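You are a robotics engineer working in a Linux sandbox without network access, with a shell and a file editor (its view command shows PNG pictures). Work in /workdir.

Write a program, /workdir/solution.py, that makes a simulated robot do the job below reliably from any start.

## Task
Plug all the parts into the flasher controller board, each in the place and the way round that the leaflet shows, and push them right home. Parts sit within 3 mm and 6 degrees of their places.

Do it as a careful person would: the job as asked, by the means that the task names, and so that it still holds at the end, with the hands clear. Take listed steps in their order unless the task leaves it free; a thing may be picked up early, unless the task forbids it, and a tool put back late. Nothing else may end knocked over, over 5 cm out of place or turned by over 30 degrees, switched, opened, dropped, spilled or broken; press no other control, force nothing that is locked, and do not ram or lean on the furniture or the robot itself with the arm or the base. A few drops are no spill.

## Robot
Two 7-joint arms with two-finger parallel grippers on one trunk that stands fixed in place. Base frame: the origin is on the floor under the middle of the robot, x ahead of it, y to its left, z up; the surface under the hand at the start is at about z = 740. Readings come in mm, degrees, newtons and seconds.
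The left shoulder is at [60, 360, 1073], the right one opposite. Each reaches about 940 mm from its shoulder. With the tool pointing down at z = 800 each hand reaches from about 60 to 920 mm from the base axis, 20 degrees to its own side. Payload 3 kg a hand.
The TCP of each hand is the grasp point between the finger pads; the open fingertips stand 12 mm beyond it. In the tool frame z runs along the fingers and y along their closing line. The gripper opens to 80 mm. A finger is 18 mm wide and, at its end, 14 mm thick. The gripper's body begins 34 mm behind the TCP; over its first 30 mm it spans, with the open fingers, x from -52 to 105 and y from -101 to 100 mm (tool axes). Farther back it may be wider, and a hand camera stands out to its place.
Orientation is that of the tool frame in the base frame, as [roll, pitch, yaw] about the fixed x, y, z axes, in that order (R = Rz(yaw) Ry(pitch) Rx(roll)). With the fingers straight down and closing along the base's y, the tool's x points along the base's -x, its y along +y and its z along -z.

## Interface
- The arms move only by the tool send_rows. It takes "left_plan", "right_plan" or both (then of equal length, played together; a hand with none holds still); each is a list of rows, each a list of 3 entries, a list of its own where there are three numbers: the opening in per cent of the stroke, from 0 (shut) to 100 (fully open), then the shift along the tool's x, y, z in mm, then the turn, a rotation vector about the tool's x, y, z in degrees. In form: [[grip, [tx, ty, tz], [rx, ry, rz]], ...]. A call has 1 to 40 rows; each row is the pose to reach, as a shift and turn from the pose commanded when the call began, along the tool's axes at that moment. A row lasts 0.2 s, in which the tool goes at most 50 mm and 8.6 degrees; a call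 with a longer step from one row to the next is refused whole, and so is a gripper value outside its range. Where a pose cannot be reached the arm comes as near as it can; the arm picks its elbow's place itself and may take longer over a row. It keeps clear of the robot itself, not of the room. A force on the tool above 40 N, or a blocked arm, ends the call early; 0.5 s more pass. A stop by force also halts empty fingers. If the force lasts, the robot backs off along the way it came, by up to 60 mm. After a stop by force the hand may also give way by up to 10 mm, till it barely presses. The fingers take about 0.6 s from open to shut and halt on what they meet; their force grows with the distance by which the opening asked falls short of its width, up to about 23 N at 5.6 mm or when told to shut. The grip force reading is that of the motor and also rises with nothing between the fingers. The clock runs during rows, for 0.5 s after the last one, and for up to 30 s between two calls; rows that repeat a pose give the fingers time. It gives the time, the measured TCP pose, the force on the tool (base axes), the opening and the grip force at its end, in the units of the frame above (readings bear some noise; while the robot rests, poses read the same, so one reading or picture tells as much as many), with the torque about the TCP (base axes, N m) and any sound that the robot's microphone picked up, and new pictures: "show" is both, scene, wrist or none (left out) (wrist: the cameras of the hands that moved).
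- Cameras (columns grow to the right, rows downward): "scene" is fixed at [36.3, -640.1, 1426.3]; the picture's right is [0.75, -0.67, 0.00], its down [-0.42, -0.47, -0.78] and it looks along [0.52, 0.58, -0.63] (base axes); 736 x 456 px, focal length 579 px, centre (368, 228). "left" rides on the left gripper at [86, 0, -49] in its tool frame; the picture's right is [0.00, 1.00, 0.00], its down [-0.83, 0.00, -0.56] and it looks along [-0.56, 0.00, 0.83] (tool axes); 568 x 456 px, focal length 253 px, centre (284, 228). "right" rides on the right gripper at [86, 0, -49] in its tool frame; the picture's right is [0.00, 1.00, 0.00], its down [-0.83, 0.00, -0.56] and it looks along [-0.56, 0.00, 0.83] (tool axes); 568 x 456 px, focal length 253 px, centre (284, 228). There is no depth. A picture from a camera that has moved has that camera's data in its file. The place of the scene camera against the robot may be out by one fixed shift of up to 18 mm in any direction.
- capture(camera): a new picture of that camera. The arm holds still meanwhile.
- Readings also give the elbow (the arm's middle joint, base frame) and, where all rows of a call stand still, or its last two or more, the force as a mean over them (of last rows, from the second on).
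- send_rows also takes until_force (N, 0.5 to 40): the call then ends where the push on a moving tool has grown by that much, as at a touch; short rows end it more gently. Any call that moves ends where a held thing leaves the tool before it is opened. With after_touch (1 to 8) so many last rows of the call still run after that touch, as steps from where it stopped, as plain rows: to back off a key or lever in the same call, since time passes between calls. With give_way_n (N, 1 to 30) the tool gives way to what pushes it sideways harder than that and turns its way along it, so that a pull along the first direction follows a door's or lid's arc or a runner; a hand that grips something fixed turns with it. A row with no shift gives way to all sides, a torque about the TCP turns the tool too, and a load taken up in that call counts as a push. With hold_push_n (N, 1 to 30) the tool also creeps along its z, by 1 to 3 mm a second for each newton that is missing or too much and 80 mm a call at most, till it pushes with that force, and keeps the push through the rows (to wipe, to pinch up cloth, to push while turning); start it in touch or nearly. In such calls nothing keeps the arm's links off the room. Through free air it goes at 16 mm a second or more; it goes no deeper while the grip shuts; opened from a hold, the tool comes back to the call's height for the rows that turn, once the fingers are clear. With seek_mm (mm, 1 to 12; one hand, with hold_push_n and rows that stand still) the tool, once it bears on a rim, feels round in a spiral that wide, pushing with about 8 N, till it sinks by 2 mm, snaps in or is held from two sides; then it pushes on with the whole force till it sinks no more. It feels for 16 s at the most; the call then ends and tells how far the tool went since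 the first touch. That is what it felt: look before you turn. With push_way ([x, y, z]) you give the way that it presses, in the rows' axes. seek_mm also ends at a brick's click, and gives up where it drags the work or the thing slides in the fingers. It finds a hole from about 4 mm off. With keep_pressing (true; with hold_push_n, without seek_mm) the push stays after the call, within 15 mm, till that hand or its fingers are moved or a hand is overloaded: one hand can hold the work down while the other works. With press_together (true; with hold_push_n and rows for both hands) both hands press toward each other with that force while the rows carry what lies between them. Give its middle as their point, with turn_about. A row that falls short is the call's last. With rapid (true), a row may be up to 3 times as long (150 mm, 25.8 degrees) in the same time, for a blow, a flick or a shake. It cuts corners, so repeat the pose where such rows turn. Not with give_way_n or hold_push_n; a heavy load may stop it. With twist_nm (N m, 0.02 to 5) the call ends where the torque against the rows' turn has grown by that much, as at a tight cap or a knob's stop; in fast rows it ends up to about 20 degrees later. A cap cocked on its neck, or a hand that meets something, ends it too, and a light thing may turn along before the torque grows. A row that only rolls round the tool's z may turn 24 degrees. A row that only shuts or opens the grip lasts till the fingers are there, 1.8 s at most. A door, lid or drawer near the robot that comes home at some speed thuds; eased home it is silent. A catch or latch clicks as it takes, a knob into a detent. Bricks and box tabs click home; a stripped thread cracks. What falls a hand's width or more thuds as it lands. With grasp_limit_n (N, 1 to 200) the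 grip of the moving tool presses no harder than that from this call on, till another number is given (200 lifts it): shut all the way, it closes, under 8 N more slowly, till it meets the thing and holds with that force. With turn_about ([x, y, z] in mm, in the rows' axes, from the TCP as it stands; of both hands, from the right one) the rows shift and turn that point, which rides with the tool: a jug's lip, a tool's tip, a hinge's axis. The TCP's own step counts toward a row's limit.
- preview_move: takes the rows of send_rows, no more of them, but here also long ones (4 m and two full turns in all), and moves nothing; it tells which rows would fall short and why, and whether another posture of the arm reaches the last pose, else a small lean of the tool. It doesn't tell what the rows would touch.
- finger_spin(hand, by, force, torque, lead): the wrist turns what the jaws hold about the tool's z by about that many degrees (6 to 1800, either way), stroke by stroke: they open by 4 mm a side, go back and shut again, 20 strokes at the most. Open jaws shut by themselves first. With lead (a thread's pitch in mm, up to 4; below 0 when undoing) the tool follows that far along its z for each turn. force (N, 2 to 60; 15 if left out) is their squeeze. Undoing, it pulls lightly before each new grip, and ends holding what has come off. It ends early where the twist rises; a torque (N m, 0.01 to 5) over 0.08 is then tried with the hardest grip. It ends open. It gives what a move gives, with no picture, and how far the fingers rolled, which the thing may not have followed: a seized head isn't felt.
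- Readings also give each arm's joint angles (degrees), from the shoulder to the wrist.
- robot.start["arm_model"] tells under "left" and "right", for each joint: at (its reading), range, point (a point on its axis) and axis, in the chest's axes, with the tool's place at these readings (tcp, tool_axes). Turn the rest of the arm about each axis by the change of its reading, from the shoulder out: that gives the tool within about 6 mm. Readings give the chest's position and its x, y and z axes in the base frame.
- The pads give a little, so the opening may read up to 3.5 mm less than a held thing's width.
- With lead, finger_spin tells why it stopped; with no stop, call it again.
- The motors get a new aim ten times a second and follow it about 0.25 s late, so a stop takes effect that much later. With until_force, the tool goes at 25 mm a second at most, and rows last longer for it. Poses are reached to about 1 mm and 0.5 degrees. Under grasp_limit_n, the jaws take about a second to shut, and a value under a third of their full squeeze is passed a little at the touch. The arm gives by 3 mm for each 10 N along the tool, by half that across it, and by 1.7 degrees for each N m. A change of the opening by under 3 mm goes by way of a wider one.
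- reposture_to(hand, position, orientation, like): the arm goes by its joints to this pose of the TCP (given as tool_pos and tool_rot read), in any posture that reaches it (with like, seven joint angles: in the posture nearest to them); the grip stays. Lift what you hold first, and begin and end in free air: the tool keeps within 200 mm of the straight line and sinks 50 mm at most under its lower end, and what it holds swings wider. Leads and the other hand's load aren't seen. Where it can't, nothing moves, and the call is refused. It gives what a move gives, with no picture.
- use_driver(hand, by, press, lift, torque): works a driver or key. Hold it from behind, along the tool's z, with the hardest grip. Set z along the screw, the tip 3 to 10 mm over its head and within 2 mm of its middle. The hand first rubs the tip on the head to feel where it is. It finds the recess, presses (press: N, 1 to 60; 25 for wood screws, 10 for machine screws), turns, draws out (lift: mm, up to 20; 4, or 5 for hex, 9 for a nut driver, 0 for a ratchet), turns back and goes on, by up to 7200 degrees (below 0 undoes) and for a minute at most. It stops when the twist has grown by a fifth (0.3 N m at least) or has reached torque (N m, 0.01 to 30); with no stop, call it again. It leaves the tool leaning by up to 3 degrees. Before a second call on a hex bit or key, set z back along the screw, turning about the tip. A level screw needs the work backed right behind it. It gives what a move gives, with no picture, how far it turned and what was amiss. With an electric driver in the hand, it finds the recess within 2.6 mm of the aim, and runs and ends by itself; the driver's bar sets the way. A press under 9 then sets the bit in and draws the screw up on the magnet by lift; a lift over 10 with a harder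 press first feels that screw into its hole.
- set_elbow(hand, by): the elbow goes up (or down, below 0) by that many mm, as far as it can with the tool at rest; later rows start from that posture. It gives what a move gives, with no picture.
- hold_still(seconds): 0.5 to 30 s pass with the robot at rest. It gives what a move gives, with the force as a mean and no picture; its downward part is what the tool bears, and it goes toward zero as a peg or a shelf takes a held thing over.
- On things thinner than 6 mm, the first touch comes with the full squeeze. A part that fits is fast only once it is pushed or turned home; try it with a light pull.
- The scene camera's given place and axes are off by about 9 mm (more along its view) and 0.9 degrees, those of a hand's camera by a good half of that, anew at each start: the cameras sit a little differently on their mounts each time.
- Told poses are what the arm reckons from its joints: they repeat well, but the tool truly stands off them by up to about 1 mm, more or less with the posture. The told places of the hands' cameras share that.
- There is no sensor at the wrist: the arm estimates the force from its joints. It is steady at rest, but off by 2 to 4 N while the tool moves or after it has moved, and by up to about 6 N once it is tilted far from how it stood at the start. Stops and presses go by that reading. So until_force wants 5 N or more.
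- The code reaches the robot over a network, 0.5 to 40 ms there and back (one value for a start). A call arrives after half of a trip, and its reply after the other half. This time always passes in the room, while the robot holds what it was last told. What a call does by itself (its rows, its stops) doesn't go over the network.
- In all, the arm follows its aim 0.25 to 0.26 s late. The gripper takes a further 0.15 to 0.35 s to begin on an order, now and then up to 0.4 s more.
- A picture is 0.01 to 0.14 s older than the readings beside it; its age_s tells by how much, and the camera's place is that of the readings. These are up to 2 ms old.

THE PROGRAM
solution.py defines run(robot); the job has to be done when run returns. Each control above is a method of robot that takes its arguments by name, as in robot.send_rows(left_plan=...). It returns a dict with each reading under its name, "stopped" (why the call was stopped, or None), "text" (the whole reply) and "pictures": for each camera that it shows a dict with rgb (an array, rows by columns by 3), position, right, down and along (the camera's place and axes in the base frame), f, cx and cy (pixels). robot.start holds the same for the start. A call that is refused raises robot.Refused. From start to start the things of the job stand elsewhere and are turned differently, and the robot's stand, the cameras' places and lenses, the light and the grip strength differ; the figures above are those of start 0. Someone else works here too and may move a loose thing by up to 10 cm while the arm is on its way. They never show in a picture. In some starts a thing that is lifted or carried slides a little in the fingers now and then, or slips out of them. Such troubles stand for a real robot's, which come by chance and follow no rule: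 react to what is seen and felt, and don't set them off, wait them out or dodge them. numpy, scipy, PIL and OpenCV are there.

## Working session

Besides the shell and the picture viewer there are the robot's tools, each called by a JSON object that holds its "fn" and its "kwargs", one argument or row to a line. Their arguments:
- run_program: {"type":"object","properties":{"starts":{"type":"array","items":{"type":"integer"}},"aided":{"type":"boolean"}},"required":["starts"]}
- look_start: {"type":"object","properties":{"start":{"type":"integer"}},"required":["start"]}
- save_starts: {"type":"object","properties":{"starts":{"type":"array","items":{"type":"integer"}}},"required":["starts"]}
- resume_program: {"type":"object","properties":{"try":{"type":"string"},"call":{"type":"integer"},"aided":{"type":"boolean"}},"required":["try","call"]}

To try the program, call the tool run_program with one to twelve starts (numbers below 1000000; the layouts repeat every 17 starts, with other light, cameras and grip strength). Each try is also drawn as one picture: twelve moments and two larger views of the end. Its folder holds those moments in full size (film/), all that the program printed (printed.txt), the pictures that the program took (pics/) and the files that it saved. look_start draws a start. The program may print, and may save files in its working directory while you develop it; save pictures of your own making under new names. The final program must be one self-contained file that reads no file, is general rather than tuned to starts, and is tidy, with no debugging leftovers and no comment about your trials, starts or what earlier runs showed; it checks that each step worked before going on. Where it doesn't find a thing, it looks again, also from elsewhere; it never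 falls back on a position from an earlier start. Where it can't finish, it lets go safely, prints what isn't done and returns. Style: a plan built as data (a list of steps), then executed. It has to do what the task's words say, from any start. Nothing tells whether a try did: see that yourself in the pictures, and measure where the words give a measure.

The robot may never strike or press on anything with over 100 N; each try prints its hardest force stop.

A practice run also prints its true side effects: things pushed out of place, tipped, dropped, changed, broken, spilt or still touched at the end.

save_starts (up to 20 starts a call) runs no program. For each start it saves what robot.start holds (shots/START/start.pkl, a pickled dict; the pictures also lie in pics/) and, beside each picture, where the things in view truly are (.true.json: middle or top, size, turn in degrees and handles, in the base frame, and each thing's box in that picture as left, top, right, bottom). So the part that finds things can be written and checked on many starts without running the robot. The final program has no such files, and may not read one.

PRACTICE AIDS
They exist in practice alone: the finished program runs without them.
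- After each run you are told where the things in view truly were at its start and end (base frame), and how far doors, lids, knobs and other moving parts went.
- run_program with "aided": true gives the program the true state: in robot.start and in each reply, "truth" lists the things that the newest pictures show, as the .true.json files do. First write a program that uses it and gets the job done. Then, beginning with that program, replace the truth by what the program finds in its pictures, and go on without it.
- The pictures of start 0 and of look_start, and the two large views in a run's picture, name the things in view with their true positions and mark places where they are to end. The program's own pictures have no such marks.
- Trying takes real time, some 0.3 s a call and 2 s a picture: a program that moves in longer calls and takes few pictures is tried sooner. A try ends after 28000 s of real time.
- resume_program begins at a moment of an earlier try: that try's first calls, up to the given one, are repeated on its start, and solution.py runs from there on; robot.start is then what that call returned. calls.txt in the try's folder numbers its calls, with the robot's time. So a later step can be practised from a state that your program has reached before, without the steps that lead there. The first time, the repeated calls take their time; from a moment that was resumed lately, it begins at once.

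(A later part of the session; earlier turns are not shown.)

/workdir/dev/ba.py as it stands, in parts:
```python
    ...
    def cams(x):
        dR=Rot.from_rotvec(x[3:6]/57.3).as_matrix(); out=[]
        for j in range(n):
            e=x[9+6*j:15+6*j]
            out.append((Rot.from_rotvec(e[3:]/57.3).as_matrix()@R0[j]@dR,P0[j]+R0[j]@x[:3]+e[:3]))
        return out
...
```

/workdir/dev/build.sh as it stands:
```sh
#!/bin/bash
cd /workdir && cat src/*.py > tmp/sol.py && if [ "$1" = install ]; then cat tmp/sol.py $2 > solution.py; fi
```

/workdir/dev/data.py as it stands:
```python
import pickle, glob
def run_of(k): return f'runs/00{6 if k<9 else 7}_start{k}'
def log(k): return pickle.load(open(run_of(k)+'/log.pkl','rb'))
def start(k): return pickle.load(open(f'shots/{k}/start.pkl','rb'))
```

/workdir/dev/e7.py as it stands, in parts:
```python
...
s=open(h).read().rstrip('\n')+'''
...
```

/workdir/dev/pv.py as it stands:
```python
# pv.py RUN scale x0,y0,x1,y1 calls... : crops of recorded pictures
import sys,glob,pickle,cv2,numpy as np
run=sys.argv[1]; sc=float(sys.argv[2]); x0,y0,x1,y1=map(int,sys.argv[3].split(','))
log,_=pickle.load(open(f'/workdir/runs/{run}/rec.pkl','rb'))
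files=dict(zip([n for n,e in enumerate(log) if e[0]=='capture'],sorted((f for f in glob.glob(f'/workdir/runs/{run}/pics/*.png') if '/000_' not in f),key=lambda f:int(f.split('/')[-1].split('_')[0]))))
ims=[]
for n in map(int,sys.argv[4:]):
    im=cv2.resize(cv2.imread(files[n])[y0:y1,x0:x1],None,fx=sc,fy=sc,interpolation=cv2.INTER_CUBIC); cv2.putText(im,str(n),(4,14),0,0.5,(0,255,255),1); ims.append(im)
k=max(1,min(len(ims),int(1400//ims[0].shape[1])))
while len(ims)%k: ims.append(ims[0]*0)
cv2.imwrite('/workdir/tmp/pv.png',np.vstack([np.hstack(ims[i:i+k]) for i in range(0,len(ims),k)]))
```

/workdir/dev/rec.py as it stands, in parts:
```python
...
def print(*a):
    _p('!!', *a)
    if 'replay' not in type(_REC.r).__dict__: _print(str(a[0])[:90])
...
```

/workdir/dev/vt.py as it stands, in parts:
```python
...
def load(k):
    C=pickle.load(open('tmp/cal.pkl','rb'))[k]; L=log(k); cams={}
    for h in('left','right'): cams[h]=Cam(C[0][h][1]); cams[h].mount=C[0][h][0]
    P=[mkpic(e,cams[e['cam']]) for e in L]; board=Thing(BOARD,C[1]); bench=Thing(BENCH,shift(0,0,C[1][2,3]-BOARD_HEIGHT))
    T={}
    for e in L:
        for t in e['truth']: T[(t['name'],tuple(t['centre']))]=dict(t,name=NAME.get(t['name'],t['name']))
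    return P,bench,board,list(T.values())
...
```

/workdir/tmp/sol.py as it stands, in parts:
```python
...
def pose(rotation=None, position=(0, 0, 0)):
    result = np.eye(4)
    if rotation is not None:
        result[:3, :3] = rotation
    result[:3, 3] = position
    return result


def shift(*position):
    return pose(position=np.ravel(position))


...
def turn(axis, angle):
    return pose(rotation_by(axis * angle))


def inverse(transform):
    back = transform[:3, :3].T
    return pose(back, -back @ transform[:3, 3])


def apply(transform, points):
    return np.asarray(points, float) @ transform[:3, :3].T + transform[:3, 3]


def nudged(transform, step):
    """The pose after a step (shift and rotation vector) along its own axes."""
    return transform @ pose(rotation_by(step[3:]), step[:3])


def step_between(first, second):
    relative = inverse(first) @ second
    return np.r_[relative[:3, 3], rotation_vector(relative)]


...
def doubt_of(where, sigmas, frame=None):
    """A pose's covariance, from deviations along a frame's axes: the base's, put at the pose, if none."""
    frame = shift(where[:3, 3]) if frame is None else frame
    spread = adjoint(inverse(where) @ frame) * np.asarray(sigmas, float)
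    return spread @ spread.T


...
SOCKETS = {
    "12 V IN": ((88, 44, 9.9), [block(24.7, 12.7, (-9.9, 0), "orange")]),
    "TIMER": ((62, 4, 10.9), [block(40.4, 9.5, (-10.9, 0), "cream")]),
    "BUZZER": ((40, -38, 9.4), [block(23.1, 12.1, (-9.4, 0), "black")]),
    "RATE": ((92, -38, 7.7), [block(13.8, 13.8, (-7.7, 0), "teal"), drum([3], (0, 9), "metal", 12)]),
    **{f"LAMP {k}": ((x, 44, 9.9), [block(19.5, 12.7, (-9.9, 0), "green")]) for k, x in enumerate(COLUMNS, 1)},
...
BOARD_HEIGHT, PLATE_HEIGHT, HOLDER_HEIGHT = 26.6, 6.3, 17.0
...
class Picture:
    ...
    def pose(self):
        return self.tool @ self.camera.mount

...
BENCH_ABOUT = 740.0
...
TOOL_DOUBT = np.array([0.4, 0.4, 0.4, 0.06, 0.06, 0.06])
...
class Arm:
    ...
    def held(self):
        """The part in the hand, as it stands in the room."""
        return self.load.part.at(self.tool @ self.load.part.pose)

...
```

```bash
cd /workdir; cat > dev/x4.py <<'EOF'
from vt import *
D=pickle.load(open('tmp/sight.pkl','rb'))
def cal(d,sig,pre=None):
    S=[(h,shift(pre[h])@T if pre else T,l,db) for h,T,_,l,db in d['s']]; H=['left','right']; cams=d['cams']
    first=S[0][1]@cams[S[0][0]][1]@S[0][2]
    sc=[np.linalg.inv(np.linalg.cholesky(4*db+doubt_of(first,TOOL_DOUBT,T))) for h,T,l,db in S]
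    def un(x): return nudged(first,x[:6]),{h:nudged(cams[h][1],x[6+9*k:12+9*k]) for k,h in enumerate(H)},{h:x[12+9*k:15+9*k] for k,h in enumerate(H)}
    def mis(x):
        B,M,O=un(x)
        e=[s@step_between(shift(O[h])@T@M[h]@l,B) for (h,T,l,_),s in zip(S,sc)]
        e+=[step_between(cams[h][0],M[h])/(10,10,10,2,2,2) for h in H]+[apply(M[h],cams[h][2])/0.1 for h in H if cams[h][2] is not None]+[O[h]/sig for h in H]
        return np.concatenate([*e,B[2,:2]/0.0005,[(B[2,3]-BENCH_ABOUT-BOARD_HEIGHT)/2]])
    r=least_squares(mis,np.zeros(24),loss='soft_l1',f_scale=2); return (*un(r.x),r.cost)
E={k:[] for k in 'abc'}
for run,d in D.items():
    dl=d['delta']; line=run[4:]+' delta '+str((dl['right']-dl['left']).round(1))
    for key,sig,pre in(('a',1e-3,None),('b',1.0,None),('c',1e-3,dl)):
        B,M,O,c=cal(d,sig,pre); p=B[:3,3]; t=np.array([533.2+50*round((p[0]-533.2)/50),-79.6+50*round((p[1]+79.6)/50),766.6])
        e=[p-O[h]-(pre[h] if pre else 0)-(t-dl[h]) for h in('left','right')]; E[key].append(np.r_[e[0],e[1],c])
        if key=='b': line+=' est '+str((O['right']-O['left']).round(1))
        line+=f' {key} {c:.0f}'
    print(line)
for k,e in E.items(): e=np.array(e); print(k,'mean',e.mean(0),'std',e.std(0),'max',np.abs(e-e.mean(0)).max(0))
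EOF
cd dev; timeout 570 python3 x4.py
```

```text
start102 delta [-1.1  0.3  0.4] a 14 est [-0.6 -0.8 -0.5] b 10 c 18
start103 delta [0.8 0.8 0.2] a 10 est [ 0.1 -0.  -0.5] b 9 c 14
start105 delta [-0.4  0.6  0.3] a 13 est [-0.6  0.  -0.3] b 12 c 14
start106 delta [-0.   1.   0.3] a 12 est [-0.3 -1.1  0.5] b 7 c 22
start107 delta [-0.7 -0.6  0.5] a 13 est [-0.1  0.2 -1.2] b 8 c 22
start109 delta [0.8 0.3 0.1] a 7 est [ 0.5 -0.2  0.1] b 7 c 7
start110 delta [ 0.9 -0.3  0.3] a 9 est [-0.1 -0.3  0. ] b 9 c 12
start111 delta [-0.2  0.9  0.3] a 7 est [-0.7  0.2 -0.3] b 5 c 9
start112 delta [-0.1  0.9  0.1] a 13 est [-0.3 -0.  -1.1] b 8 c 17
start113 delta [-0.8 -0.2  0.3] a 9 est [0.9 0.5 0.4] b 5 c 15
start114 delta [-0.1 -1.3  0.6] a 15 est [ 0.2 -0.7  0.3] b 12 c 14
start130 delta [-0.8  0.2  0.4] a 56 est [ 0.1 -0.4  0.3] b 55 c 59
start104 delta [ 0.9 -0.3  0.4] a 14 est [ 0.5 -0.7  0.6] b 10 c 11
start108 delta [ 0.3 -0.8  0.3] a 17 est [-0.5  0.9 -1.3] b 8 c 27
start115 delta [-1.1  0.2  0.3] a 10 est [ 0.3  0.3 -0.5] b 9 c 17
start116 delta [ 0.7 -0.7  0.3] a 6 est [0.1 0.2 0.2] b 6 c 10
start117 delta [-0.7  0.6  0.3] a 5 est [-0.1 -0.  -0.2] b 4 c 7
start118 delta [0.1 1.2 0.3] a 11 est [-0.5  0.9 -0.5] b 7 c 10
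start119 delta [-0.4 -1.   0.1] a 15 est [-0.7 -0.5 -0.3] b 12 c 14
start120 delta [-0.8 -0.9  0.4] a 13 est [ 0.5 -0.9 -0.7] b 7 c 16
start123 delta [1.1 0.1 0.4] a 6 est [-0.6  0.2  0.1] b 5 c 13
start127 delta [-0.   1.   0.4] a 10 est [ 0.3 -0.7 -0.5] b 7 c 20
start128 delta [ 1.1 -0.5  0.4] a 13 est [-0.9 -0.3 -1. ] b 8 c 24
start131 delta [-0.9  0.1  0.4] a 83 est [-1.1  1.3 -1. ] b 70 c 82
start207 delta [0.9 0.5 0.3] a 9 est [ 0.4 -0.5 -0.6] b 7 c 12
start208 delta [-0.2  0.9  0.3] a 11 est [-0.2 -0.5  0.2] b 10 c 17
start3008 delta [0.5 1.1 0.3] a 12 est [ 0.6 -0.6  0.5] b 9 c 19
start3010 delta [ 0.2 -1.3  0.5] a 14 est [-0.7 -0.7 -0.9] b 8 c 18
a mean [-0.06 -0.47  0.14 -0.07 -0.36  0.46 15.3 ] std [ 0.21  0.26  0.26  0.68  0.71  0.27 15.69] max [ 0.46  0.56  0.61  1.26  1.33  0.67 67.27]
b mean [-0.12 -0.52  0.01 -0.01 -0.27  0.62 11.88] std [ 0.24  0.28  0.36  0.74  0.8   0.4  14.35] max [ 0.71  0.58  1.08  1.48  1.53  1.01 58.11]
c mean [-0.06 -0.44  0.29 -0.06 -0.44  0.29 19.14] std [ 0.36  0.38  0.27  0.36  0.38  0.27 15.24] max [ 0.72  0.77  0.66  0.72  0.77  0.66 62.7 ]
```

```bash
cd /workdir; cat > dev/x5.py <<'EOF'
from vt import *
import collections
D=pickle.load(open('tmp/sight.pkl','rb'))
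def tool(r,h): return pose(Rotation.from_euler('xyz',r[h+'_tool_rot'],degrees=True).as_matrix(),r[h+'_tool_pos'])
log,_=pickle.load(open('runs/022_start3010/rec.pkl','rb'))
for n in (2,4,7,9,21,23,25):
    print(n,log[n][1],[(t['name'][:6],t['centre']) for t in log[n][2]['truth'] if t['name'] in('timer card','buzzer','black knob','orange terminal plug')])
# tool reading after each snap against the true socket, along the closing line
rows={'left':[],'right':[]}; held={'left':[],'right':[]}
for run,d in D.items():
    log,ev=pickle.load(open(f'runs/{run}/rec.pkl','rb')); rd=dict(log[0][2])
    S=d['s'][0]; p=(S[1]@d['cams'][S[0]][1]@S[3])[:3,3]; B=shift(533.2+50*round((p[0]-533.2)/50),-79.6+50*round((p[1]+79.6)/50),766.6)@turn(Z,-90)
    ch=[(n,e['socket']) for n,t,e in ev if t=='choose']
    for n,(nm,kw,r) in enumerate(log[1:],1):
        if isinstance(r,str): continue
        if nm=='capture':
            h=kw['camera']; T=tool(rd,h)
            if rd[h+'_grasp_force']>8 and rd[h+'_width']>10:
                for t in r['truth']:
                    l=apply(inverse(T),t['centre'])
                    if np.linalg.norm(l)<22 and abs(l[1])<4 and 'socket' not in t['name'] and 'card' not in t['name']: held[h].append((l[1],T[:3,1]@d['delta'][h]))
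            continue
        rd.update(r)
        if 'snap' in str(r.get('heard')):
            h='left' if 'left_plan' in kw else 'right'; T=tool(rd,h); sock=[s for k,s in ch if k<n][-1]
            if sock=='TIMER' or rd[h+'_width']<10: continue
            rows[h].append((apply(inverse(T),apply(B,SOCKETS[sock][0]))[1],T[:3,1]@d['delta'][h]))
for name,R in(('socket',rows),('held truth',held)):
    for h,v in R.items():
        v=np.array(v); print(name,h,len(v),'std',v[:,0].std().round(2),'slope on delta',np.polyfit(v[:,1],v[:,0],1).round(2),'std after',(v[:,0]-v[:,1]).std().round(2))
EOF
cd dev; timeout 570 python3 x5.py
```

```text
2 {'camera': 'left'} [('orange', [667.0, -230.0, 760.0]), ('timer ', [709.0, -226.0, 769.0]), ('buzzer', [489.0, 8.0, 752.0]), ('black ', [786.0, -193.0, 749.0])]
4 {'camera': 'right'} [('orange', [667.0, -230.0, 760.0]), ('timer ', [709.0, -226.0, 769.0]), ('buzzer', [489.0, 8.0, 752.0]), ('black ', [786.0, -193.0, 749.0])]
7 {'camera': 'left'} [('orange', [667.0, -230.0, 760.0]), ('timer ', [709.0, -226.0, 769.0]), ('buzzer', [489.0, 8.0, 752.0]), ('black ', [786.0, -193.0, 749.0])]
9 {'camera': 'left'} [('orange', [667.0, -230.0, 760.0]), ('timer ', [709.0, -226.0, 769.0]), ('buzzer', [489.0, 8.0, 752.0]), ('black ', [786.0, -193.0, 749.0])]
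21 {'camera': 'right'} [('orange', [667.0, -230.0, 760.0]), ('timer ', [709.0, -226.0, 769.0]), ('buzzer', [489.0, 8.0, 752.0]), ('black ', [786.0, -193.0, 749.0])]
23 {'camera': 'right'} [('orange', [667.0, -230.0, 760.0]), ('timer ', [709.0, -226.0, 769.0]), ('buzzer', [489.0, 8.0, 752.0]), ('black ', [786.0, -193.0, 749.0])]
25 {'camera': 'right'} [('orange', [667.0, -230.0, 760.0]), ('timer ', [709.0, -226.0, 769.0]), ('buzzer', [489.0, 8.0, 752.0]), ('black ', [786.0, -193.0, 749.0])]
socket left 173 std 0.54 slope on delta [-0.69  0.18] std after 0.57
socket right 162 std 0.47 slope on delta [-0.08  0.05] std after 0.82
held truth left 232 std 0.42 slope on delta [0.45 0.07] std after 0.42
held truth right 237 std 0.55 slope on delta [0.01 0.05] std after 0.89
```

```bash
cd /workdir; cat > dev/x6.py <<'EOF'
exec(open('x4.py').read().split("E={k")[0])
def tool(r,h): return pose(Rotation.from_euler('xyz',r[h+'_tool_rot'],degrees=True).as_matrix(),r[h+'_tool_pos'])
res={}
for run,d in D.items():
    log,ev=pickle.load(open(f'runs/{run}/rec.pkl','rb')); rd=dict(log[0][2]); ch=[(n,e['socket']) for n,t,e in ev if t=='choose']; snaps=[]
    for n,(nm,kw,r) in enumerate(log[1:],1):
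        if isinstance(r,str) or nm=='capture': continue
        rd.update(r)
        if 'snap' in str(r.get('heard')):
            h='left' if 'left_plan' in kw else 'right'; sock=[s for k,s in ch if k<n][-1]
            if sock!='TIMER' and rd[h+'_width']>10: snaps.append((h,tool(rd,h),sock,np.array(rd[h+'_wrist_force'])))
    for sig in (1e-3,0.2,0.4,1.0):
        B,M,O,c=cal(d,sig)
        for h,T,sock,F in snaps: res.setdefault((sig,h),[]).append(apply(inverse(shift(O[h])@T),apply(B,SOCKETS[sock][0]))[1])
for k,v in res.items(): v=np.array(v); print(k,len(v),'rms',np.sqrt((v**2).mean()).round(2),'max',np.abs(v).max().round(2))
EOF
cd dev; timeout 570 python3 x6.py; cd ..;  cut -c1-170 runs/022_start207/log.txt | sed -n '/TIMER/,$p' | head -90
```

```text
(0.001, 'right') 162 rms 0.43 max 1.46
(0.001, 'left') 173 rms 0.38 max 1.0
(0.2, 'right') 162 rms 0.39 max 1.31
(0.2, 'left') 173 rms 0.33 max 0.87
(0.4, 'right') 162 rms 0.37 max 1.17
(0.4, 'left') 173 rms 0.3 max 0.81
(1.0, 'right') 162 rms 0.38 max 1.2
(1.0, 'left') 173 rms 0.3 max 0.86
[112] TIMER [ 716. -303.  769.] up 1.0 r>(-265,-0|-270,1 w5+9)
[116]   look [ 0.3 -0.4  0.1] merit 0.67 lead 3.1 calls 1
[121] !! timer card into TIMER: the right arm was held up: stopped in row 6 (right hand): the held thing left the tool; the commanded pose is now the measured one
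[129]   looked 3 [ 686. -143.] doubts 0 missing [] last ('timer card', array([ 689., -293.,  760.]), np.float64(0.91))
[129] TIMER [ 689. -293.  760.] up 0.0 r~(3,-0|0,1 w40+9)
[133]   look [-0.1  1.3  0.3] merit 0.89 lead 3.6 calls 1
[139]   held [ 0.3 -0.1 -0.2] [ 0.2  1.2 -0. ] true [-0.4 -0.2  1.1]
[145]   look [0.2 0.2 0.5] merit 0.95 lead 3.5 calls 1
[145] TIMER [ 535. -210.  743.] up 0.0 l~(0,-33|-90,64 w40+9)
[150]   look [-0.6 -0.5 -0.5] merit 0.92 lead 2.8 calls 1
[156]   held [ 0.3 -0.2 -0.4] [ 0.1 -0.   0.1] true [-0.9  0.1  1. ]
[161] !! timer card into TIMER: it isn't where it was
[167]   looked 3 [518. 142.] doubts 0 missing [] last ('timer card', array([519., 126., 743.]), np.float64(0.95))
[167] TIMER [519. 126. 743.] up -0.0 l>(-91,45|0,-45 w28+9)
[171]   look [ 0.4 -0.5  0.2] merit 0.94 lead 2.7 calls 1
[178]   held [-0.4  0.3  0.9] [0.4 0.2 0.1] true [-0.2 -0.5  0. ]
[181]   push True off [ -0.1   2.7 -13.3] snap 
[188]   seat False [ 0.4 -0.2  7.8 -1.9 -4.8 -2.3] merit 0.54 calls 5
[195]   touched right [ 691.7 -144.3  874.1] 15 -1 None
[200]   seat False [-0.3 -0.2  6.7 -4.9 -2.2  4.5] merit 0.65 calls 5
[200] !! timer card into TIMER: it doesn't sit right
[201] TIMER [ 686. -141.  796.] up 1.0 r>(-266,-0|-270,-2 w5+9)
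[205]   look [1.8 1.1 0. ] merit 0.73 lead 2.6 calls 1
[211]   held [-0.3  1.3 -0.2] [ 0.   0.2 -0.1] true [-1.  -1.6  3.1]
[214]   push False off [ 3.1 -0.4 -2.8]  seek
[217]   held [-0.7  1.4 -0. ] [ 0.1 -0.   0. ] true [-1.3 -3.7  0.5]
[220]   push False off [ 1.7  0.3 -2.5]  
[224]   held [-0.4  1.3 -0.2] [0.1 0.2 0. ] true [-1.5 -4.   0.7]
[227]   push False off [ 1.9 -0.1 -2.8]  
[229] !! timer card into TIMER: it doesn't go in
[234]   put back at [ 534. -210.  776.]
[270]   looked 14 False doubts 1 missing [] last ('relay', array([572.,  69., 748.]), np.float64(0.8))
[270] stock 9 0.97 0.93 0.90 0.89 0.89 0.85 0.81 0.81 0.80 []
[270] TIMER [ 534. -195.  743.] up 0.0 r~(86,-0|90,-1 w40+9)
[274]   look [1.1 0.4 0.2] merit 0.78 lead 3.4 calls 1
[280]   held [-0.8  1.2 -0.4] [ 0.5 -0.1 -0. ] true [-0.2 -0.7  0.7]
[286]   look [ 2.4 -0.4  0.1] merit 0.77 lead 3.3 calls 1
[286] TIMER [ 521. -291.  743.] up 0.0 l~(-89,-33|-90,64 w40+9)
[291]   look [-1.1  0.5  0.3] merit 0.97 lead 3.8 calls 1
[297]   held [ 0.5 -0.2  0.3] [0.1 0.7 0.1] true [0.2 0.4 0.7]
[302] !! timer card into TIMER: it isn't where it was
[308]   looked 3 [518. 142.] doubts 0 missing [] last ('timer card', array([519., 125., 743.]), np.float64(0.95))
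[308] TIMER [519. 125. 743.] up -0.0 r>(89,-33|-180,57 w28+9)
[313]   look [ 0.8  0.1 -0.6] merit 0.97 lead 2.5 calls 1
[320]   held [1.4 0.3 1.7] [0.2 6.6 0.1] true [-3.6 -0.7  2.2]
[323]   push False off [-0.5  0.3 -5.8]  
[325] !! timer card into TIMER: it slipped out of the fingers
[334]   looked 3 [ 686. -142.] doubts 0 missing [] last ('timer card', array([ 704., -119.,  776.]), np.float64(0.92))
[334] TIMER NONE [ 704. -119.  776.]
[339]   touched right [ 797.1 -153.6  800.5] 30 0 [ 93.97 -34.2    0.  ]
[345]   looked 3 [ 798. -153.] doubts 0 missing ['timer card'] last ('relay', array([572.,  69., 748.]), np.float64(0.8))
[351]   looked 3 [ 704. -119.] doubts 0 missing ['timer card'] last ('relay', array([572.,  69., 748.]), np.float64(0.8))
[357]   looked 3 [ 673. -284.] doubts 0 missing ['timer card'] last ('relay', array([572.,  69., 748.]), np.float64(0.8))
[365]   looked 3 [683. 132.] doubts 0 missing ['timer card'] last ('relay', array([572.,  69., 748.]), np.float64(0.8))
[373]   looked 3 [ 843. -190.] doubts 0 missing ['timer card'] last ('relay', array([572.,  69., 748.]), np.float64(0.8))
[379]   looked 3 [ 683. -190.] doubts 0 missing ['timer card'] last ('relay', array([572.,  69., 748.]), np.float64(0.8))
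[387]   looked 3 [843.  30.] doubts 0 missing ['timer card'] last ('relay', array([572.,  69., 748.]), np.float64(0.8))
[393]   looked 3 [683.  30.] doubts 0 missing ['timer card'] last ('relay', array([572.,  69., 748.]), np.float64(0.8))
[401]   looked 3 [ 843. -410.] doubts 0 missing ['timer card'] last ('relay', array([572.,  69., 748.]), np.float64(0.8))
[407]   looked 3 [ 683. -410.] doubts 0 missing ['timer card'] last ('relay', array([572.,  69., 748.]), np.float64(0.8))
[413]   looked 3 [ 513. -190.] doubts 0 missing ['timer card'] last ('relay', array([572.,  69., 748.]), np.float64(0.8))
[421]   looked 3 [513.  30.] doubts 0 missing ['timer card'] last ('relay', array([572.,  69., 748.]), np.float64(0.8))
[429]   looked 3 [ 513. -410.] doubts 0 missing ['timer card'] last ('relay', array([572.,  69., 748.]), np.float64(0.8))
[437]   looked 3 [843. 250.] doubts 0 missing ['timer card'] last ('relay', array([572.,  69., 748.]), np.float64(0.8))
[443]   looked 3 [683. 250.] doubts 0 missing ['timer card'] last ('relay', array([572.,  69., 748.]), np.float64(0.8))
[449]   looked 3 [513. 250.] doubts 0 missing ['timer card'] last ('relay', array([572.,  69., 748.]), np.float64(0.8))
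[449] !! timer card into TIMER: the part is nowhere to be seen
[481]   looked 14 False doubts 0 missing ['timer card'] last ('buzzer', array([ 621., -409.,  753.]), np.float64(0.79))
[481] stock 8 0.95 0.91 0.88 0.88 0.85 0.81 0.79 0.79 ['timer card']
[487]   looked 3 [ 673. -283.] doubts 0 missing ['timer card'] last ('buzzer', array([ 621., -409.,  753.]), np.float64(0.79))
[495]   looked 3 [683. 132.] doubts 0 missing ['timer card'] last ('buzzer', array([ 621., -409.,  753.]), np.float64(0.79))
[503]   looked 3 [ 683. -190.] doubts 0 missing ['timer card'] last ('buzzer', array([ 621., -409.,  753.]), np.float64(0.79))
[509]   looked 3 [ 684. -410.] doubts 0 missing ['timer card'] last ('buzzer', array([ 621., -409.,  753.]), np.float64(0.79))
[515]   looked 3 [ 513. -190.] doubts 0 missing ['timer card'] last ('buzzer', array([ 621., -409.,  753.]), np.float64(0.79))
[521]   looked 3 [ 843. -190.] doubts 0 missing ['timer card'] last ('buzzer', array([ 621., -409.,  753.]), np.float64(0.79))
[527]   looked 3 [ 514. -410.] doubts 0 missing ['timer card'] last ('buzzer', array([ 621., -409.,  753.]), np.float64(0.79))
[533]   looked 3 [ 844. -410.] doubts 0 missing ['timer card'] last ('buzzer', array([ 621., -409.,  753.]), np.float64(0.79))
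[541]   looked 3 [683.  30.] doubts 0 missing ['timer card'] last ('buzzer', array([ 621., -409.,  753.]), np.float64(0.79))
[547]   looked 3 [513.  30.] doubts 0 missing ['timer card'] last ('buzzer', array([ 621., -409.,  753.]), np.float64(0.79))
[553]   looked 3 [843.  30.] doubts 1 missing ['timer card'] last ('buzzer', array([ 621., -409.,  753.]), np.float64(0.79))
[561]   looked 3 [ 744. -130.] doubts 0 missing ['timer card'] last ('buzzer', array([ 621., -409.,  753.]), np.float64(0.79))
[569]   looked 3 [683. 250.] doubts 0 missing ['timer card'] last ('buzzer', array([ 621., -409.,  753.]), np.float64(0.79))
[575]   looked 3 [513. 250.] doubts 0 missing ['timer card'] last ('buzzer', array([ 621., -409.,  753.]), np.float64(0.79))
[581]   looked 3 [843. 250.] doubts 0 missing ['timer card'] last ('buzzer', array([ 621., -409.,  753.]), np.float64(0.79))
[581] !! timer card into TIMER: the part is nowhere to be seen
[613]   looked 14 False doubts 0 missing ['timer card'] last ('relay', array([572.,  69., 749.]), np.float64(0.77))
[613] stock 8 0.96 0.90 0.89 0.87 0.84 0.82 0.81 0.77 ['timer card']
[619]   looked 3 [ 673. -284.] doubts 0 missing ['timer card'] last ('relay', array([572.,  69., 749.]), np.float64(0.77))
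[627]   looked 3 [683. 132.] doubts 0 missing ['timer card'] last ('relay', array([572.,  69., 749.]), np.float64(0.77))
[635]   looked 3 [ 683. -190.] doubts 0 missing ['timer card'] last ('relay', array([572.,  69., 749.]), np.float64(0.77))
```

```bash
cd /workdir; python3 dev/calls.py 022_start207 171 200 40 45 | cut -c1-230; python3 dev/calls.py 022_start207 313 339 40 45 | cut -c1-230; python3 dev/pv.py 022_start207 2 130,130,440,400 171 178 184 186 188 196 320 330 341 343 345 553
```

```text
171 capture left []
172 l 342.4 2 g49  [517.1, 117.3, 791.5] [180. -45.  88.] F [-0.3, 0.6, -3.0] w 39.3  
173 l 347.6 23 g49 {'until': 6.0} [518.4, 117.6, 755.9] [180. -45.  88.] F [-2.5, 2.6, 2.4] w 39.3  
174 l 348.7 2 g0  [518.4, 116.8, 756.6] [-180.  -45.   88.] F [-0.5, 2.2, 3.6] w 28.1  
175 l 350.0 4 g0  [517.7, 118.4, 803.2] [-180.  -45.   88.] F [0.1, 1.5, -4.3] w 28.1  
176 l 350.9 2 g0  [518.3, 116.1, 807.0] [-180.  -45.   88.] F [0.6, 2.0, -4.0] w 28.1  
177 l 355.2 19 g0  [672.9, -143.9, 848.0] [180.  45. 180.] F [-0.2, 3.2, -1.3] w 28.1  
178 capture left [('timer card', [687.0, -142.0, 840.0], -90.0, 1)]
179 l 356.9 2 g0  [671.7, -144.8, 832.5] [ 180.   46. -180.] F [0.9, 2.7, 0.2] w 28.1  
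180 l 361.5 20 g0 {'until': 8.0} [671.3, -144.7, 801.2] [ 180.   46. -180.] F [-0.5, 3.0, -0.7] w 28.1  stopped in row 20 (left hand): the force
181 l 365.5 15 g0 {'until': 23.0} [671.7, -141.8, 784.0] [ 180.   46. -180.] F [0.7, 3.1, -1.3] w 0.0 snap stopped in row 15 (left hand): the held 
182 l 366.8 2 g8  [671.7, -141.7, 783.9] [ 180.   46. -180.] F [-0.3, 3.3, -1.4] w 6.0  
183 l 368.1 4 g8  [671.8, -141.7, 834.4] [ 180.   46. -180.] F [0.2, 3.0, -0.3] w 6.0 pop 
184 capture left [('timer card', [689.0, -138.0, 795.0], -88.0, 19)]
185 l 370.6 8 g8  [685.5, -142.1, 858.7] [-180.   30. -139.] F [0.9, 2.2, -2.4] w 6.0  
186 capture left []
187 l 374.4 13 g8  [685.6, -142.2, 859.3] [-180.   30.  140.] F [-0.1, 2.5, 0.4] w 6.0  
188 capture left []
189 r 377.1 2 g0  [400.2, -560.0, 1050.2] [-180.   -0.  180.] F [-1.0, 0.4, -0.5] w 0.0  
190 l 379.4 9 g8  [500.4, 60.9, 999.7] [-180.    0.  141.] F [0.9, 1.1, -0.4] w 6.0  
191 l reposture [399.5, 560.0, 1050.0] None
192 r 385.5 14 g0  [685.7, -141.4, 878.9] [ 180.    0. -165.] F [0.5, 1.2, 0.0] w 0.0  
193 r 391.8 29 g0 {'until': 23.0} [691.1, -144.0, 824.2] [-180.    1. -165.] F [3.6, -4.4, 16.9] w 0.0  
194 r 393.1 4 g0  [686.8, -141.7, 863.2] [ 180.   -0. -165.] F [-0.3, 1.0, 0.4] w 0.0  
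195 r 394.0 2 g0  [691.7, -144.3, 874.1] [-180.    1. -165.] F [-0.8, 0.3, -0.2] w 0.0  
196 capture right []
197 r 396.3 7 g0  [685.1, -142.0, 859.5] [-180.    1. -125.] F [-0.1, 1.7, -0.7] w 0.0  
198 capture right []
199 r 399.9 12 g0  [686.2, -141.3, 859.0] [180.   1. 155.] F [-0.6, 0.0, 0.0] w 0.0  
200 capture right []
313 capture right []
314 r 615.8 2 g49  [518.6, 117.5, 792.2] [180.  33. -91.] F [-1.7, 0.3, 0.1] w 39.0  
315 r 621.4 23 g49 {'until': 6.0} [518.7, 117.6, 756.3] [180.  33. -92.] F [-1.6, -0.4, 0.4] w 39.0  stopped in row 23 (right hand): the forc
316 r 622.3 2 g49  [518.8, 117.6, 756.3] [180.  33. -92.] F [-1.7, -0.3, 0.2] w 39.0  
317 r 623.6 2 g0  [518.5, 118.7, 756.7] [180.  33. -92.] F [-1.9, -0.1, 0.0] w 28.1  
318 r 624.9 4 g0  [518.3, 117.8, 806.2] [180.  33. -92.] F [-0.9, -0.8, -1.8] w 28.1  
319 r 629.1 18 g0  [671.9, -143.5, 847.0] [-180.  -56.   -0.] F [-2.0, 1.5, -2.0] w 28.1  
320 capture right [('timer card', [688.0, -141.0, 835.0], -89.0, 0)]
321 r 630.4 3 g0  [670.8, -144.1, 833.4] [180. -51.   0.] F [-1.6, 0.6, -1.4] w 28.1  
322 r 634.7 20 g0 {'until': 8.0} [670.0, -143.5, 803.1] [179. -50.   0.] F [-2.0, 0.9, -0.2] w 27.8  stopped in row 19 (right hand): the forc
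323 r 637.3 15 g0 {'until': 23.0} [669.8, -143.4, 792.9] [179. -50.   0.] F [-2.4, 1.1, -1.8] w 0.0  stopped in row 11 (right hand): the held
324 r 638.4 3 g0  [669.5, -143.2, 817.9] [179. -50.   0.] F [-1.7, 2.1, -3.2] w 0.0  
325 r 639.5 3 g0  [670.2, -143.6, 848.7] [180. -50.   0.] F [-1.1, 1.4, -2.8] w 0.0  
326 r 640.5 2 g0  [670.2, -143.6, 848.6] [180. -50.   0.] F [-1.2, 1.3, -2.7] w 0.0  
327 r 641.6 2 g8  [670.2, -143.6, 848.6] [180. -50.   0.] F [-1.3, 1.3, -2.8] w 6.0  
328 r 646.3 21 g100  [708.7, -142.1, 858.4] [ 180.  -28. -160.] F [-1.5, 0.3, 1.2] w 80.1  
329 r 647.6 4 g100  [712.6, -142.3, 859.7] [-180.  -25. -180.] F [-0.8, -0.3, 1.7] w 80.1  
330 capture right []
331 r 649.4 6 g100  [673.6, -144.5, 845.7] [ 180.    0. -165.] F [-1.5, 0.4, -0.9] w 80.1  
332 capture right []
333 r 652.1 11 g100  [683.6, -144.3, 845.1] [-180.   -8. -100.] F [-0.3, 0.6, -0.2] w 80.1  
334 capture right []
335 r 656.1 2 g0  [683.6, -144.3, 845.1] [-180.   -8. -100.] F [-0.5, 0.8, -0.4] w 0.0  
336 r 658.5 9 g0  [704.6, -119.4, 842.9] [-180.    0. -150.] F [-1.9, 0.7, -1.0] w 0.0  
337 r 663.1 29 g0 {'until': 9.0} [703.9, -118.9, 791.3] [-180.    0. -150.] F [-1.5, 2.0, 2.3] w 0.0  stopped in row 21 (right hand): the forc
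338 r 668.8 26 g0 {'hold_': 9.0} [796.9, -152.7, 752.4] [ 180.   -0. -150.] F [-6.1, 0.1, 5.2] w 0.0  
339 r 670.1 4 g0  [797.1, -153.6, 800.5] [-180.   -0. -150.] F [-0.4, -0.1, 0.0] w 0.0  
```

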